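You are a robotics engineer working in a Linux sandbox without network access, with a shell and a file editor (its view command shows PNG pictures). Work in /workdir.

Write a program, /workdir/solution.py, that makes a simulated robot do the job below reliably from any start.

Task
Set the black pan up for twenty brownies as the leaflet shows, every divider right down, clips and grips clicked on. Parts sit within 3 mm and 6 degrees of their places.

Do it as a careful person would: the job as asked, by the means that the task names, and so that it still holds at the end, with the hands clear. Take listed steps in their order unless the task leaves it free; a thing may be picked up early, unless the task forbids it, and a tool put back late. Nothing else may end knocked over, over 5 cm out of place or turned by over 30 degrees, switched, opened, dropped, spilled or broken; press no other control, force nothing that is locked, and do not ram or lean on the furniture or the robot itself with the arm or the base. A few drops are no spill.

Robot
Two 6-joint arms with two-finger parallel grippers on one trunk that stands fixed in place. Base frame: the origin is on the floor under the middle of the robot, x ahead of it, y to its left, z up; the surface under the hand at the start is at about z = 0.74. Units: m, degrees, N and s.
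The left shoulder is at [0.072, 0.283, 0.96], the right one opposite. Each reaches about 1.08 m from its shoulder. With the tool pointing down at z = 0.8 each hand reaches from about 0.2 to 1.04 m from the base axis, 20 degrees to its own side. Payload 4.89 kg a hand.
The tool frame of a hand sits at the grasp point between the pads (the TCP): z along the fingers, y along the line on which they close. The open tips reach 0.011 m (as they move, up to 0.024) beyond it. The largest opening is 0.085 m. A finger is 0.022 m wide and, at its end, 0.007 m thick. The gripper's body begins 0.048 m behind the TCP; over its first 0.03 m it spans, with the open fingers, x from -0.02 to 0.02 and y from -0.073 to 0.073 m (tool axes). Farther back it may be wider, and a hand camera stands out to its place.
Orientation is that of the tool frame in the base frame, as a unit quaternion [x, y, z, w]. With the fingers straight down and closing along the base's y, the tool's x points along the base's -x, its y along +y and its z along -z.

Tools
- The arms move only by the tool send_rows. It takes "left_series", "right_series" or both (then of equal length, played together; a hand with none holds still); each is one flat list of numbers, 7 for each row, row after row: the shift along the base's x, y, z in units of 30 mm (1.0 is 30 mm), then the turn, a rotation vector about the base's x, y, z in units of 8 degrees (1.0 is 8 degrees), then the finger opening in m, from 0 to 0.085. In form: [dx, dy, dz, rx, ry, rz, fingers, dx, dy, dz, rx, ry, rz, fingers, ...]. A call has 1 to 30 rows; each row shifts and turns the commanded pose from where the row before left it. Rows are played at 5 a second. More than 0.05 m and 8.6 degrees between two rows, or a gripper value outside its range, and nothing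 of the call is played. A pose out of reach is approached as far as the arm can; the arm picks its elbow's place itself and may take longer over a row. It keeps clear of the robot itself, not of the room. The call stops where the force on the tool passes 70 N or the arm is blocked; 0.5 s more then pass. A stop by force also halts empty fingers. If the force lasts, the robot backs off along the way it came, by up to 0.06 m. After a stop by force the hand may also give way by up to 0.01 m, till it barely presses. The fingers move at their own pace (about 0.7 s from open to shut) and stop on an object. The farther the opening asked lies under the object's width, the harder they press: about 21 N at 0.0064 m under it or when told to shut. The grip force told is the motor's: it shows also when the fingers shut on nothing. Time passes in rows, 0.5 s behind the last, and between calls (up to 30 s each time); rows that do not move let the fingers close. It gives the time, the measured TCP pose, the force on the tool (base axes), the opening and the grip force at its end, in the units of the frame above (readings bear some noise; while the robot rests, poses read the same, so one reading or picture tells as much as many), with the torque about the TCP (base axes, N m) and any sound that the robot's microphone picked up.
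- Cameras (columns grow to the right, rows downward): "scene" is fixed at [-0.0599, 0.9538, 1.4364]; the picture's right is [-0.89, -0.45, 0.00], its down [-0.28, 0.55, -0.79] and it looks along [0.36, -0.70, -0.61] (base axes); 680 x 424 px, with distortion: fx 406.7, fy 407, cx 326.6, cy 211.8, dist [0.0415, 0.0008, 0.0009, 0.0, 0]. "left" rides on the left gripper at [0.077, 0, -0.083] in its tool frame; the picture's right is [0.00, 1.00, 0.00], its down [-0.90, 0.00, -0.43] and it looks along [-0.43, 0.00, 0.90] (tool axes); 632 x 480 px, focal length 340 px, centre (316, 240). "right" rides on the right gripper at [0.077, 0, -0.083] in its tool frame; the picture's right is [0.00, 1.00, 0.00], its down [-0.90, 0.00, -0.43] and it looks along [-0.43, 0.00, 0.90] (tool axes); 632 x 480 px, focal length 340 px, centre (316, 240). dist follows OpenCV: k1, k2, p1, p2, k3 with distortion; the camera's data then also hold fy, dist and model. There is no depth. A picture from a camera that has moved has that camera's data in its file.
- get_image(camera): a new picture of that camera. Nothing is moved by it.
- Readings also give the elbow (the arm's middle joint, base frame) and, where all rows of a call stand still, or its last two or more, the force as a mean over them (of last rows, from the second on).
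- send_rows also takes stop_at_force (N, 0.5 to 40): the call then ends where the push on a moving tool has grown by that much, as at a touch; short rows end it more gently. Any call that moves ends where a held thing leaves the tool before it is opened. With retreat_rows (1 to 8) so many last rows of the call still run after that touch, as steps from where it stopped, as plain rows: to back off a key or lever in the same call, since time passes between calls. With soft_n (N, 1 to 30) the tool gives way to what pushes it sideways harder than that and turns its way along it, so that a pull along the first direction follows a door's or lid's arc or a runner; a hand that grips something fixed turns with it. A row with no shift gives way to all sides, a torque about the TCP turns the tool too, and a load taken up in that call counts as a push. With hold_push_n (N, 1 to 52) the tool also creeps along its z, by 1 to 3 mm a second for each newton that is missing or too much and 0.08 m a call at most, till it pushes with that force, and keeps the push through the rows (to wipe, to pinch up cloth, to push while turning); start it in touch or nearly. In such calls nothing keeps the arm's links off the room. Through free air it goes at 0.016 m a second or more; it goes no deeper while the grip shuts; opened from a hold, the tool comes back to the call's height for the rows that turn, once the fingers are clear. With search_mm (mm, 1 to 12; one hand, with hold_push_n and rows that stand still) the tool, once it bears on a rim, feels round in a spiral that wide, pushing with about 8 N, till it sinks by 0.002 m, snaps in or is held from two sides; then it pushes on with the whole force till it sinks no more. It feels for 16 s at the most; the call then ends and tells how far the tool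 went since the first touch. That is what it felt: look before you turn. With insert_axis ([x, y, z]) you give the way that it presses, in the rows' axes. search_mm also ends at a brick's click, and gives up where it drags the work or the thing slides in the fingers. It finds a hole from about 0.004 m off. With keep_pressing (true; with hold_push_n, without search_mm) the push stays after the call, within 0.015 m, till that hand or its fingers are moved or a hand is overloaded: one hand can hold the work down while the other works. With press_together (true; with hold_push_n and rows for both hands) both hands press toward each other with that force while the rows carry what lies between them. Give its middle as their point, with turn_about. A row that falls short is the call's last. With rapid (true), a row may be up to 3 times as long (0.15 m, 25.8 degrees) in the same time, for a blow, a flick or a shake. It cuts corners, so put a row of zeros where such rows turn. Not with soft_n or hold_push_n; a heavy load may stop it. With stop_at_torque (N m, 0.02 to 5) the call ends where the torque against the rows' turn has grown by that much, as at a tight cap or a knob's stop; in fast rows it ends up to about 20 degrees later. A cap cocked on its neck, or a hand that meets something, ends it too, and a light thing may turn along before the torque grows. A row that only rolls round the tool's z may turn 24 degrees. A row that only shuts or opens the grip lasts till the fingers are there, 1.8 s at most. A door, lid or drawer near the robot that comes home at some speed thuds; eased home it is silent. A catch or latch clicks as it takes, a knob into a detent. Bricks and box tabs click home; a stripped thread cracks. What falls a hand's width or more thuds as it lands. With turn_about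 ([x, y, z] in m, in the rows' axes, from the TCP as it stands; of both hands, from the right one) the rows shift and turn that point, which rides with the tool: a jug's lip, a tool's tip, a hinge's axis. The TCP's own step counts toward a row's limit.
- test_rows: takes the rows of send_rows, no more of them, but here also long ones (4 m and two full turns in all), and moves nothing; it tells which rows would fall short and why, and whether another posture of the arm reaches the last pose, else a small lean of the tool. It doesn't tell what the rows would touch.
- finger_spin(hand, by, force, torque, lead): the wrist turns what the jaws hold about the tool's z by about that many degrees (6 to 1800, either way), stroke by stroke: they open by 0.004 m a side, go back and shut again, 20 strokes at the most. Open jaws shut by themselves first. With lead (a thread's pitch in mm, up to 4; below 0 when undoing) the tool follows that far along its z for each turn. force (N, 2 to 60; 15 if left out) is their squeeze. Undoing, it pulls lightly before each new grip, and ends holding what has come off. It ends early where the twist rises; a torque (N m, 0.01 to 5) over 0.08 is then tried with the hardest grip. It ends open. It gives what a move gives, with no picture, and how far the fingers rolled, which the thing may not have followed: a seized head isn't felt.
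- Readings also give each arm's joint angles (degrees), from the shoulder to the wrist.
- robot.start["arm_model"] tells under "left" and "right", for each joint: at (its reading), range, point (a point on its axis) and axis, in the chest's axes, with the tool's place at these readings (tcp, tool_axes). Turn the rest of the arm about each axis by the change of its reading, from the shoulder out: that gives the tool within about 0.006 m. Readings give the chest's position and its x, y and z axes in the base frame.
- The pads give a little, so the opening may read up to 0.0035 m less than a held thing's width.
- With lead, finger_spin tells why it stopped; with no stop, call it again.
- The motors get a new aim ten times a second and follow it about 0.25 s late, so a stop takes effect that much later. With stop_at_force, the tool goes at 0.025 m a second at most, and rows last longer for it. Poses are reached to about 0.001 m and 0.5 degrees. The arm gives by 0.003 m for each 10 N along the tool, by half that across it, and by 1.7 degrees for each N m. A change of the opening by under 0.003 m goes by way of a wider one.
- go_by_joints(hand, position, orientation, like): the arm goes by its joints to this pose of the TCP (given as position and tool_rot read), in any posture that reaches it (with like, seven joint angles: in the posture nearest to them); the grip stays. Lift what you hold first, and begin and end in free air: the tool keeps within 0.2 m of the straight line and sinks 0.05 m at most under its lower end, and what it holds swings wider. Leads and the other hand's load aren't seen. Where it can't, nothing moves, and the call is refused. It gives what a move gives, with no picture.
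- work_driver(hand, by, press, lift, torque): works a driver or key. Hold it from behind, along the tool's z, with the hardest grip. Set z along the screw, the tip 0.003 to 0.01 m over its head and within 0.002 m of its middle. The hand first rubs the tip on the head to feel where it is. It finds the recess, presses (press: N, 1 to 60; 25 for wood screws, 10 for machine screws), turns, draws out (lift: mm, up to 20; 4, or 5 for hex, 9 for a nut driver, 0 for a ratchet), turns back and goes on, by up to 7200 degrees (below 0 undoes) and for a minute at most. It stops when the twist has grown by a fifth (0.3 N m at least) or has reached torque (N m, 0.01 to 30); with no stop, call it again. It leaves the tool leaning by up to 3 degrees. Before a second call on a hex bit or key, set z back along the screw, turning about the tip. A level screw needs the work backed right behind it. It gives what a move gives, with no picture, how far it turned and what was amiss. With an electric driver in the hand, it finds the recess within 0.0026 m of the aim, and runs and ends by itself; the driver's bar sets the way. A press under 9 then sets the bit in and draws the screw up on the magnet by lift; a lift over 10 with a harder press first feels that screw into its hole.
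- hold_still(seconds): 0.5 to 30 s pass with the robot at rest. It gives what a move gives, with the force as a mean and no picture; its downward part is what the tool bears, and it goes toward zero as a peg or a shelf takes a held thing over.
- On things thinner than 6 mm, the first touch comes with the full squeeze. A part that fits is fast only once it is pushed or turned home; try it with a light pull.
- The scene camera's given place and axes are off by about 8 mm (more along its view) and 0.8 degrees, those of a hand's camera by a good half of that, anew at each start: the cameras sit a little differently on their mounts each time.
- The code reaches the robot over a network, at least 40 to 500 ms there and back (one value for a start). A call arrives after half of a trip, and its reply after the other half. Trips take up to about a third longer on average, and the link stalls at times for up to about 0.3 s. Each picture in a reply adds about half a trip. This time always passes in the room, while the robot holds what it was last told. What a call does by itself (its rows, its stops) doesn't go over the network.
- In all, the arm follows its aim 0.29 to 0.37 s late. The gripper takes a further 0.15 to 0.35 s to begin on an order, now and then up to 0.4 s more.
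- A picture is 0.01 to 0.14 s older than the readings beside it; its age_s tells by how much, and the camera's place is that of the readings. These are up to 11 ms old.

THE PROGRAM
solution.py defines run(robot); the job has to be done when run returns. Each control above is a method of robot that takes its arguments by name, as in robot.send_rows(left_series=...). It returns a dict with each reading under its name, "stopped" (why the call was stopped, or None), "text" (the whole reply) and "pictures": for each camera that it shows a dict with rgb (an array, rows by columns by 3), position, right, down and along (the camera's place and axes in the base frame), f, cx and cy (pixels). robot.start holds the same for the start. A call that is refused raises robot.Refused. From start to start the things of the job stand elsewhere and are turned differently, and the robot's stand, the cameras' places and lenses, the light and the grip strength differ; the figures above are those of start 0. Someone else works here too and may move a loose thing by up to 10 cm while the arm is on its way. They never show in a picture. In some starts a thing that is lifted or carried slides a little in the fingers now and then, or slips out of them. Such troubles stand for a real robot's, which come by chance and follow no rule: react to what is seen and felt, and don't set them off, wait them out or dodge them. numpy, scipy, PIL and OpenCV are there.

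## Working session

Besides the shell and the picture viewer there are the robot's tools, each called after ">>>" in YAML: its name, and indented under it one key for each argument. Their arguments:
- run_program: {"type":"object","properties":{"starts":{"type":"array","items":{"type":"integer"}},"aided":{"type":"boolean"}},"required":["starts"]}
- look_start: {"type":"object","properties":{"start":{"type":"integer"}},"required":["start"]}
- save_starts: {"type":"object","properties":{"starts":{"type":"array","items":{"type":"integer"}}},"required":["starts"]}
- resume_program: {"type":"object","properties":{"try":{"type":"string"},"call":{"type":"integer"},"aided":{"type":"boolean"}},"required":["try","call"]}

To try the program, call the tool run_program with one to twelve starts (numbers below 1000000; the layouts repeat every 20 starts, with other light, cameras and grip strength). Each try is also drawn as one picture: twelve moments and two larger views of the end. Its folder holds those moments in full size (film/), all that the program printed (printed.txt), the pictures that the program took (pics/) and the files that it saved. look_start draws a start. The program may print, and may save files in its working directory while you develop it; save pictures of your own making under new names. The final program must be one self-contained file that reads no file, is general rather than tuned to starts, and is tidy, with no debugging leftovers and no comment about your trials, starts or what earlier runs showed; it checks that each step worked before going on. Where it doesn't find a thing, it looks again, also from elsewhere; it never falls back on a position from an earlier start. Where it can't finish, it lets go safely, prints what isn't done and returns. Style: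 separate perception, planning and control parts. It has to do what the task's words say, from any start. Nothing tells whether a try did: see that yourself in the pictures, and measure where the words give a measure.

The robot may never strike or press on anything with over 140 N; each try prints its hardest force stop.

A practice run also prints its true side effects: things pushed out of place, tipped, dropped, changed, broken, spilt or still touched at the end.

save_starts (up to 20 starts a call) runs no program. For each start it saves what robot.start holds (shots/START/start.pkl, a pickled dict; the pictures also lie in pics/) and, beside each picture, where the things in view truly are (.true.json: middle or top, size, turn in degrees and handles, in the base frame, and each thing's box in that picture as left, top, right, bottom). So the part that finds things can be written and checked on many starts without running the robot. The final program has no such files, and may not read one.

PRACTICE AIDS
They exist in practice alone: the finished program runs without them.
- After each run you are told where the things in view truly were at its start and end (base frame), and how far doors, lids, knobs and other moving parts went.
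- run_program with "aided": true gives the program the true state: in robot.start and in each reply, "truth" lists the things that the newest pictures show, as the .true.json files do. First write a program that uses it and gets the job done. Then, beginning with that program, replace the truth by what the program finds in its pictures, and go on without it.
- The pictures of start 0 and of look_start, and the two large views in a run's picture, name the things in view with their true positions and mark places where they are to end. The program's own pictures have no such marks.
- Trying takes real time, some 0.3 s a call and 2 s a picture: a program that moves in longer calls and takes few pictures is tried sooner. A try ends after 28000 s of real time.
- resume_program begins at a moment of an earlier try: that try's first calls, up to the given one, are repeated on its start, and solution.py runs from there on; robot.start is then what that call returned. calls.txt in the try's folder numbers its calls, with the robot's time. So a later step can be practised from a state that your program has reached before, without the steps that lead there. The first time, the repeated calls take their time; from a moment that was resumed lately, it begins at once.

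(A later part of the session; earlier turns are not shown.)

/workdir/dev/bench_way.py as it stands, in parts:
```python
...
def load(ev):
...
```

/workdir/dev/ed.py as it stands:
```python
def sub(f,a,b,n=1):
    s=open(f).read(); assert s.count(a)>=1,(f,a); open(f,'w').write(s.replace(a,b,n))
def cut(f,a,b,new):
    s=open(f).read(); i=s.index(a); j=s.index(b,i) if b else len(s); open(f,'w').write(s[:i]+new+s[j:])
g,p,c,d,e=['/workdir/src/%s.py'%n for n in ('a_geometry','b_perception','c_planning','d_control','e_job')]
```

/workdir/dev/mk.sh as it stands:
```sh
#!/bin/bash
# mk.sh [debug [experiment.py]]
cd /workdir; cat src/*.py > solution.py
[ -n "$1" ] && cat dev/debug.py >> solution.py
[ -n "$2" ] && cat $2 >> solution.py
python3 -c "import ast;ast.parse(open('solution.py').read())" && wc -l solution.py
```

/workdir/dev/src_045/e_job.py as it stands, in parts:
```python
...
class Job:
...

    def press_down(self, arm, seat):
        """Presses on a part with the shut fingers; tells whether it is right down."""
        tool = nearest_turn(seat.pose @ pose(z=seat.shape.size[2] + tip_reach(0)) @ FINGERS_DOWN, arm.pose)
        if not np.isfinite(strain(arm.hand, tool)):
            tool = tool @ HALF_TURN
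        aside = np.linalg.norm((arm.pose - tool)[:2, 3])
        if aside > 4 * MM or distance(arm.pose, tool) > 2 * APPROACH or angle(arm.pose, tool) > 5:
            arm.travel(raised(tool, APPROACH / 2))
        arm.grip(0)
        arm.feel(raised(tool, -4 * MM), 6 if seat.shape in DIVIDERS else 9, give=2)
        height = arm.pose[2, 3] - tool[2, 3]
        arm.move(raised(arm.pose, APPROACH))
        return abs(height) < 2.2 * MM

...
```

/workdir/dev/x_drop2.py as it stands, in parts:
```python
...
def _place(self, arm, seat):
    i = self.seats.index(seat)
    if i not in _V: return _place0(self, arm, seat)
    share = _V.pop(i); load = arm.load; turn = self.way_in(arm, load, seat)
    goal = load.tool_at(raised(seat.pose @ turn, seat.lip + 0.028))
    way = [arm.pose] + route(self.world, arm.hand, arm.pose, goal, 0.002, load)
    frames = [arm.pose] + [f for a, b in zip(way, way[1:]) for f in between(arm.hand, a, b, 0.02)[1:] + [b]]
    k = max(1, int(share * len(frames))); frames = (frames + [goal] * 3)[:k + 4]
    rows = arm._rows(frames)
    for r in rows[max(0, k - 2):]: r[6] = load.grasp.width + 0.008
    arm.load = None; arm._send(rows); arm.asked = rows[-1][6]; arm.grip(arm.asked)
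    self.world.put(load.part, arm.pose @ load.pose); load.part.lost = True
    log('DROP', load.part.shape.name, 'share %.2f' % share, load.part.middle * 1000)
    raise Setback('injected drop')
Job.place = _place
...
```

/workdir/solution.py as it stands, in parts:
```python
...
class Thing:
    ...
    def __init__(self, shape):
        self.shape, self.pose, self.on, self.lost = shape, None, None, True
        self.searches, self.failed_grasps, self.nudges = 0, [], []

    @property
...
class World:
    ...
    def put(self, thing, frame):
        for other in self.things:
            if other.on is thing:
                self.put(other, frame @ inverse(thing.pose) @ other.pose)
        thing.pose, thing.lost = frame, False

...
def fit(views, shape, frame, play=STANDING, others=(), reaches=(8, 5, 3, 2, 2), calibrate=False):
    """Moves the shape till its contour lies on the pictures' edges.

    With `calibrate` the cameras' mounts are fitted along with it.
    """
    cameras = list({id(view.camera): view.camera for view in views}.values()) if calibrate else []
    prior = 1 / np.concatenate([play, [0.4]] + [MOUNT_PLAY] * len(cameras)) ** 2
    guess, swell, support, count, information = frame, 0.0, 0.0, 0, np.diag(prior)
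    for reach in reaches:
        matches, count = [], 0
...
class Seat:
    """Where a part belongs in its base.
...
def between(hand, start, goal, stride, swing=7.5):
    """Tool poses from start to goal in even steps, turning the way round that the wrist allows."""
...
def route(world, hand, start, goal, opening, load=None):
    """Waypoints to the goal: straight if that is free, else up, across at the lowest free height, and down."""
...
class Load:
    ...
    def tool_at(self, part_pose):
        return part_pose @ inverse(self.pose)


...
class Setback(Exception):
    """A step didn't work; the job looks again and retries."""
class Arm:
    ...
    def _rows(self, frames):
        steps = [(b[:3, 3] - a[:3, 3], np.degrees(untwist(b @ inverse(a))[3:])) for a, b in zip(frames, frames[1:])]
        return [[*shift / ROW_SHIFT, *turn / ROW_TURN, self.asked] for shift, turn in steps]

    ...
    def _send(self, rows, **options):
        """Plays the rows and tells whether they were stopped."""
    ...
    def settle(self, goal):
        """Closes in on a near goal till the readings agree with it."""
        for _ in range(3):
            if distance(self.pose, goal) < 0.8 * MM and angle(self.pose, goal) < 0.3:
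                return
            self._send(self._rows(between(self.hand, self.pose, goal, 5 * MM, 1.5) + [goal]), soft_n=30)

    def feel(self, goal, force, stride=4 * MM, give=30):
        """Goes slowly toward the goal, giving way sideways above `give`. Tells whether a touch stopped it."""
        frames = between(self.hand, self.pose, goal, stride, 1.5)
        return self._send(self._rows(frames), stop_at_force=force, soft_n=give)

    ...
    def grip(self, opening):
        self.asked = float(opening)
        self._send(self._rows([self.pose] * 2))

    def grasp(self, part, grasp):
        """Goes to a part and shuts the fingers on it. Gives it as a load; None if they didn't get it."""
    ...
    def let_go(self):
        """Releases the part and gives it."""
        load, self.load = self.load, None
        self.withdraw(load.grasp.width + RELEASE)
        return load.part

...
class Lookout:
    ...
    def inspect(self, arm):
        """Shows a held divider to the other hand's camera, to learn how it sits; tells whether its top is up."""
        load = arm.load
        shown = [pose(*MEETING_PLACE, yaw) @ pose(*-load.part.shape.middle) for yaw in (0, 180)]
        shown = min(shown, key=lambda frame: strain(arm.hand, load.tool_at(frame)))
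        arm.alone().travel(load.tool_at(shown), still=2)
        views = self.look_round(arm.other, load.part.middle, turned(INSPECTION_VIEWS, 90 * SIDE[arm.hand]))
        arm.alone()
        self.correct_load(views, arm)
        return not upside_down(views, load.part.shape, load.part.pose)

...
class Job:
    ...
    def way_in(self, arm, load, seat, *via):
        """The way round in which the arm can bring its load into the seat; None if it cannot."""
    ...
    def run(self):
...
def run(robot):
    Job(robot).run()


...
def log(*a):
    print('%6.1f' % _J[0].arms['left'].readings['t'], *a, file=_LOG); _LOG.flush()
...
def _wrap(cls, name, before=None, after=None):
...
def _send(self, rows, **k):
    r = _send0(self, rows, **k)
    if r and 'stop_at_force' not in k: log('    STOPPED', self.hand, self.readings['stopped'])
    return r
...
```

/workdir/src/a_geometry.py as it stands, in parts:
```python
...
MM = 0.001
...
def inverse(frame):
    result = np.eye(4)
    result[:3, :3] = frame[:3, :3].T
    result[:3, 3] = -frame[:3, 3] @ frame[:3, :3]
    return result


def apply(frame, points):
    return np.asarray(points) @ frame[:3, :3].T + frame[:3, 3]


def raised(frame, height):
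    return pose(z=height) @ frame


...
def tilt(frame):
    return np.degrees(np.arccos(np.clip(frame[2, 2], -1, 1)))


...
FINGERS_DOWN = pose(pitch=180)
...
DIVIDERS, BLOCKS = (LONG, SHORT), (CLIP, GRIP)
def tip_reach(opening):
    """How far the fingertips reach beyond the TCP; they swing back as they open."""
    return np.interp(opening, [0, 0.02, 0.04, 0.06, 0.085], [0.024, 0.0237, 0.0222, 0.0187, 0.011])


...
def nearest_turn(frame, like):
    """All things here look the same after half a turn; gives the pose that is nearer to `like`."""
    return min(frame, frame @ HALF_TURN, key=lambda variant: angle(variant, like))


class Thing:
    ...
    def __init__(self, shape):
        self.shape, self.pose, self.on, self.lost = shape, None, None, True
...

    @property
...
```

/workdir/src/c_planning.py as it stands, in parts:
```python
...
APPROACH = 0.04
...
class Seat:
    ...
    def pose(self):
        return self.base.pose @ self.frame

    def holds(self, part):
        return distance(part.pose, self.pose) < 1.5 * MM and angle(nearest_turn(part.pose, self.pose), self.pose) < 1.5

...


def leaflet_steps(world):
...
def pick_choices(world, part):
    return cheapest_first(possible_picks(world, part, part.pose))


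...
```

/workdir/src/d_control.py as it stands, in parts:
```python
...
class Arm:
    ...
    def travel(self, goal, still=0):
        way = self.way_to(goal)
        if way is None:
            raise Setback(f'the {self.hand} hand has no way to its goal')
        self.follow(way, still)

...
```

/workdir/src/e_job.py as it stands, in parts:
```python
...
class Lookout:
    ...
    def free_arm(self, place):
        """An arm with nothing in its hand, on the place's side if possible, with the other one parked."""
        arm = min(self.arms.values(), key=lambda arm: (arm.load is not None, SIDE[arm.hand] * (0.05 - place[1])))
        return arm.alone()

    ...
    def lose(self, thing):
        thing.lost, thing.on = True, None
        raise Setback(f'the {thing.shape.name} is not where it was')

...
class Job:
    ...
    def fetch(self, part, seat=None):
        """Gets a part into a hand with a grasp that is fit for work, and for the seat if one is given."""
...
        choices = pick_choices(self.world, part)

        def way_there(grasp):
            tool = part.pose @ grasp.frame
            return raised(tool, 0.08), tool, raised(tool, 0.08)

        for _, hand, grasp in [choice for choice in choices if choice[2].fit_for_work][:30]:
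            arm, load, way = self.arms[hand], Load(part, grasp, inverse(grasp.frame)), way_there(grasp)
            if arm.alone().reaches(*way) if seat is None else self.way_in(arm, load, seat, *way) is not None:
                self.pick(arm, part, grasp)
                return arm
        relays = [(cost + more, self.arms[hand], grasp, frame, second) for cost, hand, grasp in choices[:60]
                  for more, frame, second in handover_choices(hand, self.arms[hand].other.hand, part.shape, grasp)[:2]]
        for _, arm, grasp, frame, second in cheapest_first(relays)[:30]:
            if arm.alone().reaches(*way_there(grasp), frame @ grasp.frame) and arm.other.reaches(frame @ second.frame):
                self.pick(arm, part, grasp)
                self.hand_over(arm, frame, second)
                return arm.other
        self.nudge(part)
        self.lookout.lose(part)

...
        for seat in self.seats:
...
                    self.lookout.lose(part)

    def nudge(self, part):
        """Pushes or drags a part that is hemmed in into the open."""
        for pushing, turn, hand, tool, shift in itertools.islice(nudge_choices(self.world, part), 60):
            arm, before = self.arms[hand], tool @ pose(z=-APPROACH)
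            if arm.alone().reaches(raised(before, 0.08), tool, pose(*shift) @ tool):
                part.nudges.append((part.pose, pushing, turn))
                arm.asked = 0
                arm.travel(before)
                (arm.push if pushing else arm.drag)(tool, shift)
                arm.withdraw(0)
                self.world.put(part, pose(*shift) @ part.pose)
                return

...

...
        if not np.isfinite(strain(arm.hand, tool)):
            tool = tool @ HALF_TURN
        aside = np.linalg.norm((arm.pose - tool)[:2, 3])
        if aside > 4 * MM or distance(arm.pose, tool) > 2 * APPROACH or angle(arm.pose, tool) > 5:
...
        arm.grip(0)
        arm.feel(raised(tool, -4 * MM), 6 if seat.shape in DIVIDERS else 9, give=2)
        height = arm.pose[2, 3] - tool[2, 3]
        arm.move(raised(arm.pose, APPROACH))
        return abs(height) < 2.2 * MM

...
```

```bash
cd /workdir; python3 - <<'E'
exec(open('/workdir/dev/ed.py').read())
sub(g,"        self.searches, self.failed_grasps, self.nudges = 0, [], []\n","        self.searches, self.failed_grasps, self.nudges, self.levelled = 0, [], [], False\n")
sub(c,'''self.pose), self.pose) < 1.5

''','''self.pose), self.pose) < 1.5

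    def high_spot(self, part):
        """For a divider that is wedged askew in this seat, a point under its raised end (seat's frame); else None."""
        ends = apply(inverse(self.pose) @ part.pose, np.outer([1, -1], [part.shape.high[0], 0, 0]))
        low, high = sorted(ends, key=lambda end: end[2])
        in_line = np.abs(ends[:, 1]).max() < 4 * MM and abs(ends[:, 0].mean()) < 6 * MM and tilt(part.pose) < 15
        return (low + 7 * high) / 8 if in_line and low[2] < 12 * MM and high[2] > low[2] + 5 * MM else None

''')
sub(e,'''    def press_down(self, arm, seat):
        """Presses on a part with the shut fingers; tells whether it is right down."""
        tool = nearest_turn(seat.pose @ pose(z=seat.shape.size[2] + tip_reach(0)) @ FINGERS_DOWN, arm.pose)
''','''    def press_down(self, arm, seat, spot=(0, 0, 0)):
        """Presses on a part, over a spot of its underside, with the shut fingers; tells whether it is right down."""
        tool = nearest_turn(seat.pose @ pose(spot[0], 0, seat.shape.size[2] + tip_reach(0)) @ FINGERS_DOWN, arm.pose)
''')
sub(e,"            arm.travel(raised(tool, APPROACH / 2))\n","            arm.travel(raised(tool, APPROACH / 2 + spot[2]))\n")
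sub(e,'''        choices = pick_choices(self.world, part)

''','''        self.level(part)
        choices = pick_choices(self.world, part)

''')
sub(e,'''    def nudge(self, part):''','''    def level(self, part):
        """Presses a divider that is wedged askew in a seat level, since a pull would lift the others out with it."""
        for seat in self.seats:
            if part.shape in DIVIDERS and seat.shape is part.shape and not part.levelled:
                spot = seat.high_spot(part)
                if spot is not None:
                    part.levelled = True
                    self.press_down(self.lookout.free_arm(part.middle), seat, spot)
                    self.lookout.lose(part)

    def nudge(self, part):''')
E
grep -n "def high_spot" -B4 -A8 src/c_planning.py; cat src/*.py | awk 'length>120{print FILENAME, NR, length}'; cat dev/mkx.py; cat dev/x_509.py | cut -c1-200; grep -n "^ *[0-9]* 10[12][0-9]\." runs/051_start608/calls.txt | head -40
```

```text
44-
45-    def holds(self, part):
46-        return distance(part.pose, self.pose) < 1.5 * MM and angle(nearest_turn(part.pose, self.pose), self.pose) < 1.5
47-
48:    def high_spot(self, part):
49-        """For a divider that is wedged askew in this seat, a point under its raised end (seat's frame); else None."""
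50-        ends = apply(inverse(self.pose) @ part.pose, np.outer([1, -1], [part.shape.high[0], 0, 0]))
51-        low, high = sorted(ends, key=lambda end: end[2])
52-        in_line = np.abs(ends[:, 1]).max() < 4 * MM and abs(ends[:, 0].mean()) < 6 * MM and tilt(part.pose) < 15
53-        return (low + 7 * high) / 8 if in_line and low[2] < 12 * MM and high[2] > low[2] + 5 * MM else None
54-
55-
56-def leaflet_steps(world):
import pickle, glob, numpy as np
ks = [pickle.load(open(f, 'rb')) for f in sorted(glob.glob('/workdir/runs/049_start509/0[012]*.pkl'))][:18]
cams = {k['hand']: (k['mount'].tolist(), k['white'].tolist()) for k in ks}
W = [(None if T is None else T.tolist(), lost, on) for T, lost, on in pickle.load(open('/workdir/dev/w509.pkl', 'rb'))]
open('/workdir/dev/x_509.py', 'w').write(f'''
def experiment(job, robot):
    w = job.world
    for h, (m, white) in {cams!r}.items(): job.arms[h].camera.mount, job.arms[h].camera.white = np.array(m), np.array(white, np.float32)
    for t, (T, lost, on) in zip(w.things, {W!r}): t.pose, t.lost, t.on = np.array(T), lost, (w.things[on] if on is not None else None)
    w.worktop = np.array([0.2, -0.3]), np.array([0.85, 0.55])
    job.seats[0].part = w.insert
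    min([t for t in w.things if t.shape is LONG], key=lambda t: t.middle[0]).lost = True
    job.attempt(job.recover)
    print(all(job.attempt(job.fill, seat, recover=job.recover) for seat in job.seats[1:5]))
''')

def experiment(job, robot):
    w = job.world
    for h, (m, white) in {'left': ([[0.9999971854560599, -0.001559856992153511, 0.0017877153361915605, -0.00527937221659152], [0.0015515116221332707, 0.9999879380938621, 0.004660094255830773, -0.00151
    for t, (T, lost, on) in zip(w.things, [([[0.12980837305291396, -0.9915390996761834, 9.934714444461803e-06, 0.4432542189764998], [0.9915390996881638, 0.1298083731289277, 7.430071924741502e-06, 0.13
    w.worktop = np.array([0.2, -0.3]), np.array([0.85, 0.55])
    job.seats[0].part = w.insert
    min([t for t in w.things if t.shape is LONG], key=lambda t: t.middle[0]).lost = True
    job.attempt(job.recover)
    print(all(job.attempt(job.fill, seat, recover=job.recover) for seat in job.seats[1:5]))
561:561 1011.3 s send_rows
562:562 1011.6 s get_image
563:563 1012.1 s test_rows
564:564 1015.2 s send_rows
565:565 1015.6 s get_image
566:566 1024.6 s test_rows
567:567 1029.3 s send_rows
568:568 1029.6 s get_image
```

```bash
cd /workdir; cat > dev/x_drop3.py <<'E'

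_place0 = Job.place
_V = {}
def _place(self, arm, seat):
    i = self.seats.index(seat)
    if i not in _V: return _place0(self, arm, seat)
    share = _V.pop(i); load = arm.load; turn = self.way_in(arm, load, seat)
    if share > 1:
        home = seat.pose @ turn; askew = pose(z=0.02) @ pose(pitch=7 * (1 if share > 2.5 else -1)) @ pose(z=-0.02)
        arm.travel(load.tool_at(raised(home @ askew, seat.lip + 0.035)), still=2)
        arm.settle(load.tool_at(raised(home @ askew, seat.lip + 0.02)))
        arm.feel(load.tool_at(raised(home @ askew, 0.012)), 3, give=2)
        arm.let_go().lost = True
        log('WEDGE', load.part.shape.name, load.part.middle * 1000)
        raise Setback('injected wedge')
    goal = load.tool_at(raised(seat.pose @ turn, seat.lip + 0.028))
    way = [arm.pose] + route(self.world, arm.hand, arm.pose, goal, 0.002, load)
    frames = [arm.pose] + [f for a, b in zip(way, way[1:]) for f in between(arm.hand, a, b, 0.02)[1:] + [b]]
    k = max(1, int(share * len(frames))); frames = (frames + [goal] * 3)[:k + 4]
    rows = arm._rows(frames)
    for r in rows[max(0, k - 2):]: r[6] = load.grasp.width + 0.008
    arm.load = None; arm._send(rows); arm.asked = rows[-1][6]; arm.grip(arm.asked)
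    self.world.put(load.part, arm.pose @ load.pose); load.part.lost = True
    log('DROP', load.part.shape.name, 'share %.2f' % share, load.part.middle * 1000)
    raise Setback('injected drop')
Job.place = _place
_wrap(Job, 'level', None, None)
_hs = Seat.high_spot
def high_spot(self, part):
    r = _hs(self, part)
    if r is not None: log(' LEVEL', r * 1000)
    return r
Seat.high_spot = high_spot
_wrap(Lookout, 'inspect', None, lambda self, s, r, arm: log('  top is up', r))
def experiment(job, robot):
    rng = np.random.default_rng(int(robot.start['pictures']['left']['rgb'].astype(np.int64).sum() % 100003))
    share = lambda: rng.uniform(0.0, 0.35) if rng.random() < 0.55 else rng.uniform(0.35, 0.999)
    for i in rng.choice([1, 2, 3], 2, replace=False): _V[int(i)] = share()
    a, b, c = map(int, rng.permutation([4, 5, 6, 7])[:3])
    _V[a], _V[b], _V[c] = share(), share(), rng.uniform(2, 3)
    job.seats = job.seats[:8]
    job.run()
E
dev/mk.sh; python3 -m pyflakes solution.py 2>&1 | head; python3 - <<'E'
import ast,re,builtins
s=open('/workdir/solution.py').read(); t=ast.parse(s)
names={}
for n in ast.walk(t):
    if isinstance(n,(ast.FunctionDef,ast.ClassDef)): names[n.name]=0
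for n in t.body:
    if isinstance(n,ast.Assign):
        for x in ast.walk(n.targets[0]):
            if isinstance(x,ast.Name): names[x.id]=0
print('unused:',[k for k in names if len(re.findall(r'\b'+k+r'\b',s))<2 and not k.startswith('__')])
print('long lines:',[i+1 for i,l in enumerate(s.split('\n')) if len(l)>120])
E
dev/mk.sh d dev/x_drop3.py
```

```text
1881 solution.py
python3.13: No module named pyflakes
unused: []
long lines: []
2007 solution.py
```

>>> run_program:
  starts: [712,713,714,715,716,717,718,719,720,721,722,729]
  aided: true

```text
start 712: the program ran to its end; ended at 1375 s after 871 calls; force stops 0; side effects: none; picture: runs/055_start712/film.png
truly, at the start (base frame, m): square-cornered baking pan middle [0.561, 0.126, 0.768], turned -88.0 degrees; lifting insert middle [0.629, 0.59, 0.78], turned 130.0 degrees; long divider middle [0.607, -0.201, 0.768], turned -80.0 degrees; long divider middle [0.639, -0.195, 0.768], turned -80.0 degrees; long divider middle [0.672, -0.19, 0.768], turned -80.0 degrees; short divider middle [0.477, -0.224, 0.768], turned -80.0 degrees; short divider middle [0.509, -0.219, 0.768], turned -80.0 degrees; short divider middle [0.542, -0.213, 0.768], turned -80.0 degrees; short divider middle [0.574, -0.207, 0.768], turned -80.0 degrees; rim clip middle [0.406, 0.196, 0.748], turned -89.0 degrees; handle grip middle [0.387, 0.349, 0.749], turned -124.0 degrees; rim clip middle [0.376, 0.039, 0.748], turned 6.0 degrees; handle grip middle [0.361, -0.088, 0.749], turned 171.0 degrees; strip holder middle [0.574, -0.207, 0.751], turned -80.0 degrees; leaflet middle [0.81, 0.185, 0.873], turned -94.0 degrees
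truly, at the end (base frame, m): square-cornered baking pan middle [0.561, 0.126, 0.768], turned -88.0 degrees; lifting insert middle [0.561, 0.126, 0.787], turned 92.0 degrees; long divider middle [0.515, 0.125, 0.77], turned 92.0 degrees; long divider middle [0.561, 0.125, 0.77], turned -88.0 degrees; long divider middle [0.607, 0.127, 0.77], turned 92.0 degrees; short divider middle [0.56, 0.195, 0.77], turned -178.0 degrees; short divider middle [0.561, 0.149, 0.77], turned 2.0 degrees; short divider middle [0.562, 0.103, 0.77], turned 2.0 degrees; short divider middle [0.563, 0.057, 0.77], turned 2.0 degrees; rim clip middle [0.406, 0.196, 0.748], turned -89.0 degrees; handle grip middle [0.387, 0.349, 0.749], turned -124.0 degrees; rim clip middle [0.376, 0.039, 0.748], turned 6.0 degrees; handle grip middle [0.361, -0.088, 0.749], turned 171.0 degrees
Setback: injected drop
Setback: the long divider slipped out of the fingers
Setback: injected drop
Setback: injected drop
Setback: the short divider is not where it was
Setback: injected wedge
Setback: injected drop
Setback: the short divider is not where it was
Setback: the short divider slipped out of the fingers
Setback: the short divider is not where it was
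Setback: the short divider is not where it was
Setback: the short divider is not where it was
Setback: the short divider is not where it was
The pan is set up.

start 713: the program ran to its end; ended at 1414 s after 877 calls; force stops 0; side effects: none; picture: runs/055_start713/film.png
truly, at the start (base frame, m): square-cornered baking pan middle [0.516, 0.05, 0.768], turned -91.0 degrees; lifting insert middle [0.458, 0.436, 0.78], turned -17.0 degrees; long divider middle [0.566, -0.251, 0.768], turned -93.0 degrees; long divider middle [0.599, -0.253, 0.768], turned -93.0 degrees; long divider middle [0.631, -0.255, 0.768], turned -93.0 degrees; short divider middle [0.434, -0.243, 0.768], turned -93.0 degrees; short divider middle [0.467, -0.245, 0.768], turned -93.0 degrees; short divider middle [0.5, -0.247, 0.768], turned -93.0 degrees; short divider middle [0.533, -0.249, 0.768], turned -93.0 degrees; rim clip middle [0.342, 0.072, 0.748], turned 40.0 degrees; handle grip middle [0.342, 0.167, 0.749], turned -19.0 degrees; rim clip middle [0.323, -0.036, 0.748], turned -35.0 degrees; handle grip middle [0.306, -0.183, 0.749], turned 145.0 degrees; leaflet middle [0.784, 0.136, 0.873], turned -92.0 degrees; strip holder middle [0.533, -0.249, 0.751], turned -93.0 degrees
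truly, at the end (base frame, m): square-cornered baking pan middle [0.516, 0.05, 0.768], turned -91.0 degrees; lifting insert middle [0.517, 0.051, 0.787], turned -91.0 degrees; long divider middle [0.471, 0.052, 0.77], turned -91.0 degrees; long divider middle [0.517, 0.051, 0.77], turned -91.0 degrees; long divider middle [0.563, 0.05, 0.77], turned -91.0 degrees; short divider middle [0.519, 0.12, 0.77], turned -1.0 degrees; short divider middle [0.517, 0.028, 0.77], turned 179.0 degrees; short divider middle [0.516, -0.018, 0.77], turned 179.0 degrees; short divider middle [0.517, 0.074, 0.77], turned 179.0 degrees; rim clip middle [0.342, 0.072, 0.748], turned 40.0 degrees; handle grip middle [0.342, 0.167, 0.749], turned -19.0 degrees; rim clip middle [0.323, -0.036, 0.748], turned -35.0 degrees; handle grip middle [0.306, -0.183, 0.749], turned 145.0 degrees
Setback: injected drop
Setback: injected drop
Setback: injected wedge
Setback: injected drop
Setback: the short divider could not be handed over
Setback: the short divider has to be taken afresh
Setback: the short divider is not where it was
Setback: injected drop
Setback: the short divider is not where it was
Setback: the short divider is not where it was
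Setback: the short divider is not where it was
Setback: the short divider is not where it was
Setback: the short divider is not where it was
Setback: the short divider is not where it was
Setback: the short divider is not where it was
The pan is set up.

start 714: the program ran to its end; ended at 1107 s after 682 calls; force stops 0; side effects: none; picture: runs/055_start714/film.png
truly, at the start (base frame, m): square-cornered baking pan middle [0.493, 0.145, 0.768], turned -86.0 degrees; lifting insert middle [0.487, 0.429, 0.78], turned 2.0 degrees; long divider middle [0.495, -0.278, 0.768], turned -115.0 degrees; long divider middle [0.525, -0.292, 0.768], turned -115.0 degrees; long divider middle [0.555, -0.306, 0.768], turned -115.0 degrees; short divider middle [0.375, -0.222, 0.768], turned -115.0 degrees; short divider middle [0.405, -0.236, 0.768], turned -115.0 degrees; short divider middle [0.435, -0.25, 0.768], turned -115.0 degrees; short divider middle [0.465, -0.264, 0.768], turned -115.0 degrees; rim clip middle [0.327, 0.143, 0.748], turned 143.0 degrees; handle grip middle [0.328, 0.243, 0.749], turned 20.0 degrees; rim clip middle [0.316, 0.013, 0.748], turned -14.0 degrees; handle grip middle [0.311, -0.085, 0.749], turned -87.0 degrees; strip holder middle [0.465, -0.264, 0.751], turned -115.0 degrees; leaflet middle [0.795, 0.083, 0.873], turned -91.0 degrees
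truly, at the end (base frame, m): square-cornered baking pan middle [0.493, 0.145, 0.768], turned -86.0 degrees; lifting insert middle [0.494, 0.144, 0.787], turned -86.0 degrees; long divider middle [0.54, 0.148, 0.77], turned -86.0 degrees; long divider middle [0.494, 0.144, 0.77], turned -86.0 degrees; long divider middle [0.448, 0.141, 0.77], turned -86.0 degrees; short divider middle [0.489, 0.213, 0.77], turned -176.0 degrees; short divider middle [0.492, 0.167, 0.77], turned -176.0 degrees; short divider middle [0.496, 0.121, 0.77], turned -176.0 degrees; short divider middle [0.499, 0.075, 0.77], turned -176.0 degrees; rim clip middle [0.327, 0.143, 0.748], turned 143.0 degrees; handle grip middle [0.328, 0.243, 0.749], turned 20.0 degrees; rim clip middle [0.316, 0.013, 0.748], turned -14.0 degrees; handle grip middle [0.311, -0.085, 0.749], turned -87.0 degrees
Setback: injected drop
Setback: the long divider is not where it was
Setback: the long divider is not where it was
Setback: the long divider is not where it was
Setback: the long divider is not where it was
Setback: injected drop
Setback: injected drop
Setback: injected wedge
Setback: injected drop
The pan is set up.

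start 715: the program ran to its end; ended at 863 s after 579 calls; force stops 0; side effects: none; picture: runs/055_start715/film.png
truly, at the start (base frame, m): square-cornered baking pan middle [0.471, 0.185, 0.768], turned -98.0 degrees; lifting insert middle [0.508, 0.542, 0.78], turned -101.0 degrees; long divider middle [0.467, -0.223, 0.768], turned -118.0 degrees; long divider middle [0.496, -0.239, 0.768], turned -118.0 degrees; long divider middle [0.525, -0.254, 0.768], turned -118.0 degrees; short divider middle [0.351, -0.16, 0.768], turned -118.0 degrees; short divider middle [0.38, -0.176, 0.768], turned -118.0 degrees; short divider middle [0.409, -0.191, 0.768], turned -118.0 degrees; short divider middle [0.438, -0.207, 0.768], turned -118.0 degrees; rim clip middle [0.301, 0.176, 0.748], turned 175.0 degrees; handle grip middle [0.282, 0.298, 0.749], turned -90.0 degrees; rim clip middle [0.261, 0.105, 0.748], turned -164.0 degrees; handle grip middle [0.251, -0.024, 0.749], turned -163.0 degrees; leaflet middle [0.725, 0.105, 0.873], turned -90.0 degrees; strip holder middle [0.438, -0.207, 0.751], turned -118.0 degrees
truly, at the end (base frame, m): square-cornered baking pan middle [0.471, 0.185, 0.768], turned -98.0 degrees; lifting insert middle [0.47, 0.185, 0.787], turned -98.0 degrees; long divider middle [0.424, 0.191, 0.77], turned -98.0 degrees; long divider middle [0.47, 0.185, 0.77], turned -98.0 degrees; long divider middle [0.515, 0.179, 0.77], turned -98.0 degrees; short divider middle [0.46, 0.117, 0.77], turned 172.0 degrees; short divider middle [0.467, 0.162, 0.77], turned 172.0 degrees; short divider middle [0.472, 0.208, 0.77], turned 172.0 degrees; short divider middle [0.479, 0.254, 0.77], turned 172.0 degrees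; rim clip middle [0.301, 0.176, 0.748], turned 175.0 degrees; handle grip middle [0.282, 0.298, 0.749], turned -90.0 degrees; rim clip middle [0.261, 0.105, 0.748], turned -164.0 degrees; handle grip middle [0.251, -0.024, 0.749], turned -163.0 degrees
Setback: injected drop
Setback: injected drop
Setback: injected drop
Setback: injected drop
Setback: injected wedge
The pan is set up.

start 716: the program ran to its end; ended at 1181 s after 644 calls; force stops 0; side effects: none; picture: runs/055_start716/film.png
truly, at the start (base frame, m): square-cornered baking pan middle [0.486, 0.085, 0.768], turned -92.0 degrees; lifting insert middle [0.469, 0.523, 0.78], turned -126.0 degrees; long divider middle [0.433, -0.231, 0.768], turned -72.0 degrees; long divider middle [0.464, -0.221, 0.768], turned -72.0 degrees; long divider middle [0.496, -0.211, 0.768], turned -72.0 degrees; short divider middle [0.307, -0.271, 0.768], turned -72.0 degrees; short divider middle [0.338, -0.261, 0.768], turned -72.0 degrees; short divider middle [0.37, -0.251, 0.768], turned -72.0 degrees; short divider middle [0.401, -0.241, 0.768], turned -72.0 degrees; rim clip middle [0.257, 0.181, 0.748], turned -2.0 degrees; handle grip middle [0.321, 0.267, 0.749], turned -20.0 degrees; rim clip middle [0.257, 0.008, 0.748], turned 44.0 degrees; handle grip middle [0.261, -0.084, 0.749], turned 109.0 degrees; leaflet middle [0.723, 0.124, 0.873], turned -96.0 degrees; strip holder middle [0.401, -0.241, 0.751], turned -72.0 degrees
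truly, at the end (base frame, m): square-cornered baking pan middle [0.486, 0.085, 0.768], turned -92.0 degrees; lifting insert middle [0.486, 0.084, 0.787], turned -92.0 degrees; long divider middle [0.533, 0.082, 0.77], turned -92.0 degrees; long divider middle [0.487, 0.083, 0.77], turned -92.0 degrees; long divider middle [0.441, 0.085, 0.77], turned -92.0 degrees; short divider middle [0.489, 0.152, 0.77], turned -2.0 degrees; short divider middle [0.488, 0.107, 0.77], turned -2.0 degrees; short divider middle [0.486, 0.061, 0.77], turned -2.0 degrees; short divider middle [0.484, 0.015, 0.77], turned -2.0 degrees; rim clip middle [0.257, 0.181, 0.748], turned -2.0 degrees; handle grip middle [0.321, 0.267, 0.749], turned -20.0 degrees; rim clip middle [0.257, 0.008, 0.748], turned 44.0 degrees; handle grip middle [0.261, -0.084, 0.749], turned 109.0 degrees
Setback: injected drop
Setback: injected drop
Setback: injected drop
Setback: injected drop
Setback: the short divider is not where it was
Setback: the short divider slipped out of the fingers
Setback: injected wedge
The pan is set up.

start 717: the program ran to its end; ended at 863 s after 583 calls; force stops 0; side effects: none; picture: runs/055_start717/film.png
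truly, at the start (base frame, m): square-cornered baking pan middle [0.574, 0.08, 0.768], turned -92.0 degrees; lifting insert middle [0.545, 0.437, 0.78], turned -117.0 degrees; long divider middle [0.59, -0.271, 0.768], turned -119.0 degrees; long divider middle [0.619, -0.287, 0.768], turned -119.0 degrees; long divider middle [0.648, -0.303, 0.768], turned -119.0 degrees; short divider middle [0.474, -0.208, 0.768], turned -119.0 degrees; short divider middle [0.503, -0.224, 0.768], turned -119.0 degrees; short divider middle [0.532, -0.24, 0.768], turned -119.0 degrees; short divider middle [0.561, -0.256, 0.768], turned -119.0 degrees; rim clip middle [0.438, 0.192, 0.748], turned -82.0 degrees; handle grip middle [0.331, 0.33, 0.749], turned 25.0 degrees; rim clip middle [0.401, 0.037, 0.748], turned 55.0 degrees; handle grip middle [0.383, -0.04, 0.749], turned -70.0 degrees; strip holder middle [0.561, -0.256, 0.751], turned -119.0 degrees; leaflet middle [0.839, 0.137, 0.873], turned -94.0 degrees
truly, at the end (base frame, m): square-cornered baking pan middle [0.574, 0.08, 0.768], turned -92.0 degrees; lifting insert middle [0.575, 0.078, 0.787], turned -92.0 degrees; long divider middle [0.529, 0.08, 0.77], turned 88.0 degrees; long divider middle [0.575, 0.078, 0.77], turned -92.0 degrees; long divider middle [0.621, 0.077, 0.77], turned -92.0 degrees; short divider middle [0.572, 0.009, 0.77], turned 178.0 degrees; short divider middle [0.574, 0.055, 0.77], turned 178.0 degrees; short divider middle [0.576, 0.102, 0.77], turned 178.0 degrees; short divider middle [0.578, 0.147, 0.77], turned 178.0 degrees; rim clip middle [0.438, 0.192, 0.748], turned -82.0 degrees; handle grip middle [0.331, 0.33, 0.749], turned 25.0 degrees; rim clip middle [0.401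, 0.037, 0.748], turned 55.0 degrees; handle grip middle [0.383, -0.04, 0.749], turned -70.0 degrees
Setback: injected drop
Setback: the long divider is not where it was
Setback: injected drop
Setback: injected drop
Setback: injected drop
Setback: injected wedge
The pan is set up.

start 718: the program ran to its end; ended at 865 s after 583 calls; force stops 0; side effects: none; picture: runs/055_start718/film.png
truly, at the start (base frame, m): square-cornered baking pan middle [0.55, 0.154, 0.768], turned -95.0 degrees; lifting insert middle [0.499, 0.533, 0.78], turned 65.0 degrees; long divider middle [0.617, -0.193, 0.768], turned -82.0 degrees; long divider middle [0.649, -0.188, 0.768], turned -82.0 degrees; long divider middle [0.682, -0.183, 0.768], turned -82.0 degrees; short divider middle [0.486, -0.212, 0.768], turned -82.0 degrees; short divider middle [0.519, -0.207, 0.768], turned -82.0 degrees; short divider middle [0.551, -0.202, 0.768], turned -82.0 degrees; short divider middle [0.584, -0.197, 0.768], turned -82.0 degrees; rim clip middle [0.361, 0.225, 0.748], turned -118.0 degrees; handle grip middle [0.354, 0.297, 0.749], turned -91.0 degrees; rim clip middle [0.356, 0.123, 0.748], turned 93.0 degrees; handle grip middle [0.334, -0.049, 0.749], turned -28.0 degrees; strip holder middle [0.584, -0.197, 0.751], turned -82.0 degrees; leaflet middle [0.831, 0.219, 0.873], turned -96.0 degrees
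truly, at the end (base frame, m): square-cornered baking pan middle [0.55, 0.154, 0.768], turned -95.0 degrees; lifting insert middle [0.551, 0.155, 0.787], turned 86.0 degrees; long divider middle [0.505, 0.158, 0.77], turned -94.0 degrees; long divider middle [0.551, 0.155, 0.77], turned -94.0 degrees; long divider middle [0.597, 0.151, 0.77], turned -94.0 degrees; short divider middle [0.556, 0.224, 0.77], turned 176.0 degrees; short divider middle [0.553, 0.177, 0.77], turned -4.0 degrees; short divider middle [0.549, 0.132, 0.77], turned 176.0 degrees; short divider middle [0.546, 0.086, 0.77], turned 175.0 degrees; rim clip middle [0.361, 0.225, 0.748], turned -118.0 degrees; handle grip middle [0.354, 0.297, 0.749], turned -91.0 degrees; rim clip middle [0.356, 0.123, 0.748], turned 93.0 degrees; handle grip middle [0.334, -0.049, 0.749], turned -28.0 degrees
Setback: injected drop
Setback: injected drop
Setback: injected wedge
Setback: injected drop
Setback: injected drop
The pan is set up.

start 719: the program ran to its end; ended at 1119 s after 707 calls; force stops 0; side effects: none; picture: runs/055_start719/film.png
truly, at the start (base frame, m): square-cornered baking pan middle [0.464, 0.176, 0.768], turned -101.0 degrees; lifting insert middle [0.439, 0.554, 0.78], turned 39.0 degrees; long divider middle [0.48, -0.195, 0.768], turned -74.0 degrees; long divider middle [0.512, -0.186, 0.768], turned -74.0 degrees; long divider middle [0.544, -0.177, 0.768], turned -74.0 degrees; short divider middle [0.353, -0.23, 0.768], turned -74.0 degrees; short divider middle [0.385, -0.222, 0.768], turned -74.0 degrees; short divider middle [0.417, -0.213, 0.768], turned -74.0 degrees; short divider middle [0.449, -0.204, 0.768], turned -74.0 degrees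; rim clip middle [0.249, 0.247, 0.748], turned -96.0 degrees; handle grip middle [0.29, 0.343, 0.749], turned -166.0 degrees; rim clip middle [0.258, 0.062, 0.748], turned 138.0 degrees; handle grip middle [0.259, -0.033, 0.749], turned 9.0 degrees; leaflet middle [0.724, 0.125, 0.873], turned -95.0 degrees; strip holder middle [0.449, -0.204, 0.751], turned -74.0 degrees
truly, at the end (base frame, m): square-cornered baking pan middle [0.464, 0.176, 0.768], turned -101.0 degrees; lifting insert middle [0.464, 0.177, 0.787], turned 78.0 degrees; long divider middle [0.509, 0.168, 0.77], turned -102.0 degrees; long divider middle [0.419, 0.186, 0.77], turned 78.0 degrees; long divider middle [0.464, 0.176, 0.77], turned 78.0 degrees; short divider middle [0.478, 0.244, 0.77], turned -11.0 degrees; short divider middle [0.469, 0.199, 0.77], turned -11.0 degrees; short divider middle [0.46, 0.154, 0.77], turned -12.0 degrees; short divider middle [0.451, 0.109, 0.77], turned -12.0 degrees; rim clip middle [0.249, 0.247, 0.748], turned -96.0 degrees; handle grip middle [0.29, 0.343, 0.749], turned -166.0 degrees; rim clip middle [0.258, 0.062, 0.748], turned 138.0 degrees; handle grip middle [0.259, -0.033, 0.749], turned 9.0 degrees
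Setback: injected drop
Setback: the long divider is not where it was
Setback: injected drop
Setback: injected wedge
Setback: injected drop
Setback: injected drop
Setback: the short divider slipped out of the fingers
Setback: the short divider slipped out of the fingers
The pan is set up.

start 720: the program ran to its end; ended at 1003 s after 615 calls; force stops 0; side effects: none; picture: runs/055_start720/film.png
truly, at the start (base frame, m): square-cornered baking pan middle [0.481, 0.126, 0.768], turned -94.0 degrees; lifting insert middle [0.419, 0.584, 0.78], turned 31.0 degrees; long divider middle [0.437, -0.198, 0.768], turned -77.0 degrees; long divider middle [0.469, -0.19, 0.768], turned -77.0 degrees; long divider middle [0.501, -0.183, 0.768], turned -77.0 degrees; short divider middle [0.309, -0.229, 0.768], turned -77.0 degrees; short divider middle [0.341, -0.221, 0.768], turned -77.0 degrees; short divider middle [0.373, -0.213, 0.768], turned -77.0 degrees; short divider middle [0.405, -0.206, 0.768], turned -77.0 degrees; rim clip middle [0.288, 0.225, 0.748], turned -68.0 degrees; handle grip middle [0.318, 0.314, 0.749], turned 180.0 degrees; rim clip middle [0.316, 0.146, 0.748], turned -156.0 degrees; handle grip middle [0.307, -0.037, 0.749], turned -134.0 degrees; leaflet middle [0.736, 0.079, 0.873], turned -92.0 degrees; strip holder middle [0.405, -0.206, 0.751], turned -77.0 degrees
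truly, at the end (base frame, m): square-cornered baking pan middle [0.481, 0.126, 0.768], turned -94.0 degrees; lifting insert middle [0.481, 0.127, 0.787], turned -94.0 degrees; long divider middle [0.435, 0.13, 0.77], turned -94.0 degrees; long divider middle [0.481, 0.126, 0.77], turned -94.0 degrees; long divider middle [0.526, 0.123, 0.77], turned 86.0 degrees; short divider middle [0.476, 0.058, 0.77], turned -4.0 degrees; short divider middle [0.479, 0.103, 0.77], turned -4.0 degrees; short divider middle [0.482, 0.149, 0.77], turned 176.0 degrees; short divider middle [0.485, 0.195, 0.77], turned -4.0 degrees; rim clip middle [0.288, 0.225, 0.748], turned -68.0 degrees; handle grip middle [0.318, 0.314, 0.749], turned 180.0 degrees; rim clip middle [0.316, 0.146, 0.748], turned -156.0 degrees; handle grip middle [0.307, -0.037, 0.749], turned -134.0 degrees
Setback: injected drop
Setback: the long divider is not where it was
Setback: injected drop
Setback: injected wedge
Setback: injected drop
Setback: the short divider is not where it was
Setback: injected drop
The pan is set up.

start 721: the program ran to its end; ended at 928 s after 559 calls; force stops 0; side effects: none; picture: runs/055_start721/film.png
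truly, at the start (base frame, m): square-cornered baking pan middle [0.466, 0.176, 0.768], turned -94.0 degrees; lifting insert middle [0.488, 0.582, 0.78], turned -36.0 degrees; long divider middle [0.533, -0.164, 0.768], turned -107.0 degrees; long divider middle [0.565, -0.174, 0.768], turned -107.0 degrees; long divider middle [0.596, -0.183, 0.768], turned -107.0 degrees; short divider middle [0.407, -0.126, 0.768], turned -107.0 degrees; short divider middle [0.438, -0.136, 0.768], turned -107.0 degrees; short divider middle [0.47, -0.145, 0.768], turned -107.0 degrees; short divider middle [0.502, -0.155, 0.768], turned -107.0 degrees; rim clip middle [0.271, 0.245, 0.748], turned -180.0 degrees; handle grip middle [0.286, 0.324, 0.749], turned -151.0 degrees; rim clip middle [0.224, 0.107, 0.748], turned 126.0 degrees; handle grip middle [0.253, 0.009, 0.749], turned 92.0 degrees; strip holder middle [0.502, -0.155, 0.751], turned -107.0 degrees; leaflet middle [0.734, 0.206, 0.873], turned -87.0 degrees
truly, at the end (base frame, m): square-cornered baking pan middle [0.466, 0.176, 0.768], turned -94.0 degrees; lifting insert middle [0.465, 0.176, 0.787], turned -94.0 degrees; long divider middle [0.418, 0.178, 0.77], turned -94.0 degrees; long divider middle [0.465, 0.175, 0.77], turned -94.0 degrees; long divider middle [0.511, 0.172, 0.77], turned -94.0 degrees; short divider middle [0.46, 0.107, 0.77], turned 176.0 degrees; short divider middle [0.463, 0.153, 0.77], turned 176.0 degrees; short divider middle [0.466, 0.198, 0.77], turned 176.0 degrees; short divider middle [0.469, 0.244, 0.77], turned 176.0 degrees; rim clip middle [0.271, 0.245, 0.748], turned -180.0 degrees; handle grip middle [0.286, 0.324, 0.749], turned -151.0 degrees; handle grip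 middle [0.253, 0.009, 0.749], turned 92.0 degrees
Setback: injected drop
Setback: injected drop
Setback: the long divider is not where it was
Setback: injected drop
Setback: injected drop
Setback: injected wedge
The pan is set up.

start 722: the program ran to its end; ended at 1045 s after 693 calls; force stops 0; side effects: none; picture: runs/055_start722/film.png
truly, at the start (base frame, m): square-cornered baking pan middle [0.467, 0.15, 0.768], turned -95.0 degrees; lifting insert middle [0.464, 0.493, 0.78], turned 80.0 degrees; long divider middle [0.465, -0.218, 0.768], turned -111.0 degrees; long divider middle [0.495, -0.23, 0.768], turned -111.0 degrees; long divider middle [0.526, -0.242, 0.768], turned -111.0 degrees; short divider middle [0.341, -0.171, 0.768], turned -111.0 degrees; short divider middle [0.372, -0.183, 0.768], turned -111.0 degrees; short divider middle [0.403, -0.194, 0.768], turned -111.0 degrees; short divider middle [0.434, -0.206, 0.768], turned -111.0 degrees; rim clip middle [0.263, 0.217, 0.748], turned -179.0 degrees; handle grip middle [0.29, 0.354, 0.749], turned -16.0 degrees; rim clip middle [0.245, 0.165, 0.748], turned -18.0 degrees; handle grip middle [0.259, 0.043, 0.749], turned 160.0 degrees; strip holder middle [0.434, -0.206, 0.751], turned -111.0 degrees; leaflet middle [0.732, 0.064, 0.873], turned -82.0 degrees
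truly, at the end (base frame, m): square-cornered baking pan middle [0.467, 0.15, 0.768], turned -95.0 degrees; lifting insert middle [0.467, 0.15, 0.787], turned 85.0 degrees; long divider middle [0.421, 0.154, 0.77], turned 85.0 degrees; long divider middle [0.467, 0.151, 0.77], turned -95.0 degrees; long divider middle [0.512, 0.146, 0.77], turned -95.0 degrees; short divider middle [0.465, 0.127, 0.77], turned 175.0 degrees; short divider middle [0.461, 0.081, 0.77], turned 175.0 degrees; short divider middle [0.469, 0.173, 0.77], turned 175.0 degrees; short divider middle [0.474, 0.219, 0.77], turned 175.0 degrees; rim clip middle [0.263, 0.217, 0.748], turned -179.0 degrees; handle grip middle [0.29, 0.354, 0.749], turned -16.0 degrees; rim clip middle [0.245, 0.165, 0.748], turned -18.0 degrees; handle grip middle [0.259, 0.043, 0.749], turned 160.0 degrees
Setback: injected drop
Setback: injected drop
Setback: injected wedge
Setback: the short divider has to be taken afresh
Setback: the short divider is not where it was
Setback: injected drop
Setback: injected drop
The pan is set up.

start 729: the program ran to its end; ended at 832 s after 544 calls; force stops 0; side effects: none; picture: runs/055_start729/film.png
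truly, at the start (base frame, m): square-cornered baking pan middle [0.444, 0.137, 0.768], turned -97.0 degrees; lifting insert middle [0.462, 0.461, 0.78], turned 179.0 degrees; long divider middle [0.526, -0.206, 0.768], turned -84.0 degrees; long divider middle [0.559, -0.203, 0.768], turned -84.0 degrees; long divider middle [0.592, -0.199, 0.768], turned -84.0 degrees; short divider middle [0.395, -0.219, 0.768], turned -84.0 degrees; short divider middle [0.428, -0.216, 0.768], turned -84.0 degrees; short divider middle [0.461, -0.213, 0.768], turned -84.0 degrees; short divider middle [0.493, -0.209, 0.768], turned -84.0 degrees; rim clip middle [0.251, 0.21, 0.748], turned -50.0 degrees; handle grip middle [0.246, 0.302, 0.749], turned -71.0 degrees; rim clip middle [0.232, 0.128, 0.748], turned 178.0 degrees; handle grip middle [0.337, -0.1, 0.749], turned 1.0 degrees; leaflet middle [0.737, 0.163, 0.873], turned -86.0 degrees; strip holder middle [0.493, -0.209, 0.751], turned -84.0 degrees
truly, at the end (base frame, m): square-cornered baking pan middle [0.444, 0.137, 0.768], turned -97.0 degrees; lifting insert middle [0.445, 0.138, 0.787], turned 83.0 degrees; long divider middle [0.4, 0.144, 0.77], turned -97.0 degrees; long divider middle [0.446, 0.137, 0.77], turned -97.0 degrees; long divider middle [0.491, 0.132, 0.77], turned -97.0 degrees; short divider middle [0.455, 0.206, 0.77], turned 173.0 degrees; short divider middle [0.449, 0.161, 0.77], turned 172.0 degrees; short divider middle [0.437, 0.07, 0.77], turned 172.0 degrees; short divider middle [0.443, 0.115, 0.77], turned 172.0 degrees; rim clip middle [0.251, 0.21, 0.748], turned -50.0 degrees; handle grip middle [0.246, 0.302, 0.749], turned -71.0 degrees; rim clip middle [0.232, 0.128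, 0.748], turned 178.0 degrees; handle grip middle [0.337, -0.1, 0.749], turned 1.0 degrees
Setback: injected drop
Setback: injected drop
Setback: injected wedge
Setback: injected drop
Setback: injected drop
The pan is set up.
```

```bash
cd /workdir; cp dev/sol_045.py solution.py; for d in runs/055_*; do echo "== $d $(tail -1 $d/printed.txt) | $(grep -c DROP $d/log.txt) drops, LEVEL $(grep -c LEVEL $d/log.txt), upside $(grep -c 'top is up False' $d/log.txt), stopped $(grep STOPPED $d/log.txt | grep -vc 'left the tool')"; grep Setback $d/printed.txt | grep -v injected | sort | uniq -c; done
```

```text
== runs/055_start712 The pan is set up. | 4 drops, LEVEL 0, upside 0, stopped 0
      1 Setback: the long divider slipped out of the fingers
      6 Setback: the short divider is not where it was
      1 Setback: the short divider slipped out of the fingers
== runs/055_start713 The pan is set up. | 4 drops, LEVEL 0, upside 0, stopped 0
      1 Setback: the short divider could not be handed over
      1 Setback: the short divider has to be taken afresh
      8 Setback: the short divider is not where it was
== runs/055_start714 The pan is set up. | 4 drops, LEVEL 0, upside 0, stopped 0
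      4 Setback: the long divider is not where it was
== runs/055_start715 The pan is set up. | 4 drops, LEVEL 0, upside 0, stopped 0
== runs/055_start716 The pan is set up. | 4 drops, LEVEL 0, upside 0, stopped 0
      1 Setback: the short divider is not where it was
      1 Setback: the short divider slipped out of the fingers
== runs/055_start717 The pan is set up. | 4 drops, LEVEL 0, upside 0, stopped 0
      1 Setback: the long divider is not where it was
== runs/055_start718 The pan is set up. | 4 drops, LEVEL 0, upside 0, stopped 0
== runs/055_start719 The pan is set up. | 4 drops, LEVEL 0, upside 0, stopped 0
      1 Setback: the long divider is not where it was
      2 Setback: the short divider slipped out of the fingers
== runs/055_start720 The pan is set up. | 4 drops, LEVEL 0, upside 0, stopped 0
      1 Setback: the long divider is not where it was
      1 Setback: the short divider is not where it was
== runs/055_start721 The pan is set up. | 4 drops, LEVEL 0, upside 0, stopped 0
      1 Setback: the long divider is not where it was
== runs/055_start722 The pan is set up. | 4 drops, LEVEL 0, upside 1, stopped 0
      1 Setback: the short divider has to be taken afresh
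      1 Setback: the short divider is not where it was
== runs/055_start729 The pan is set up. | 4 drops, LEVEL 0, upside 0, stopped 0
```

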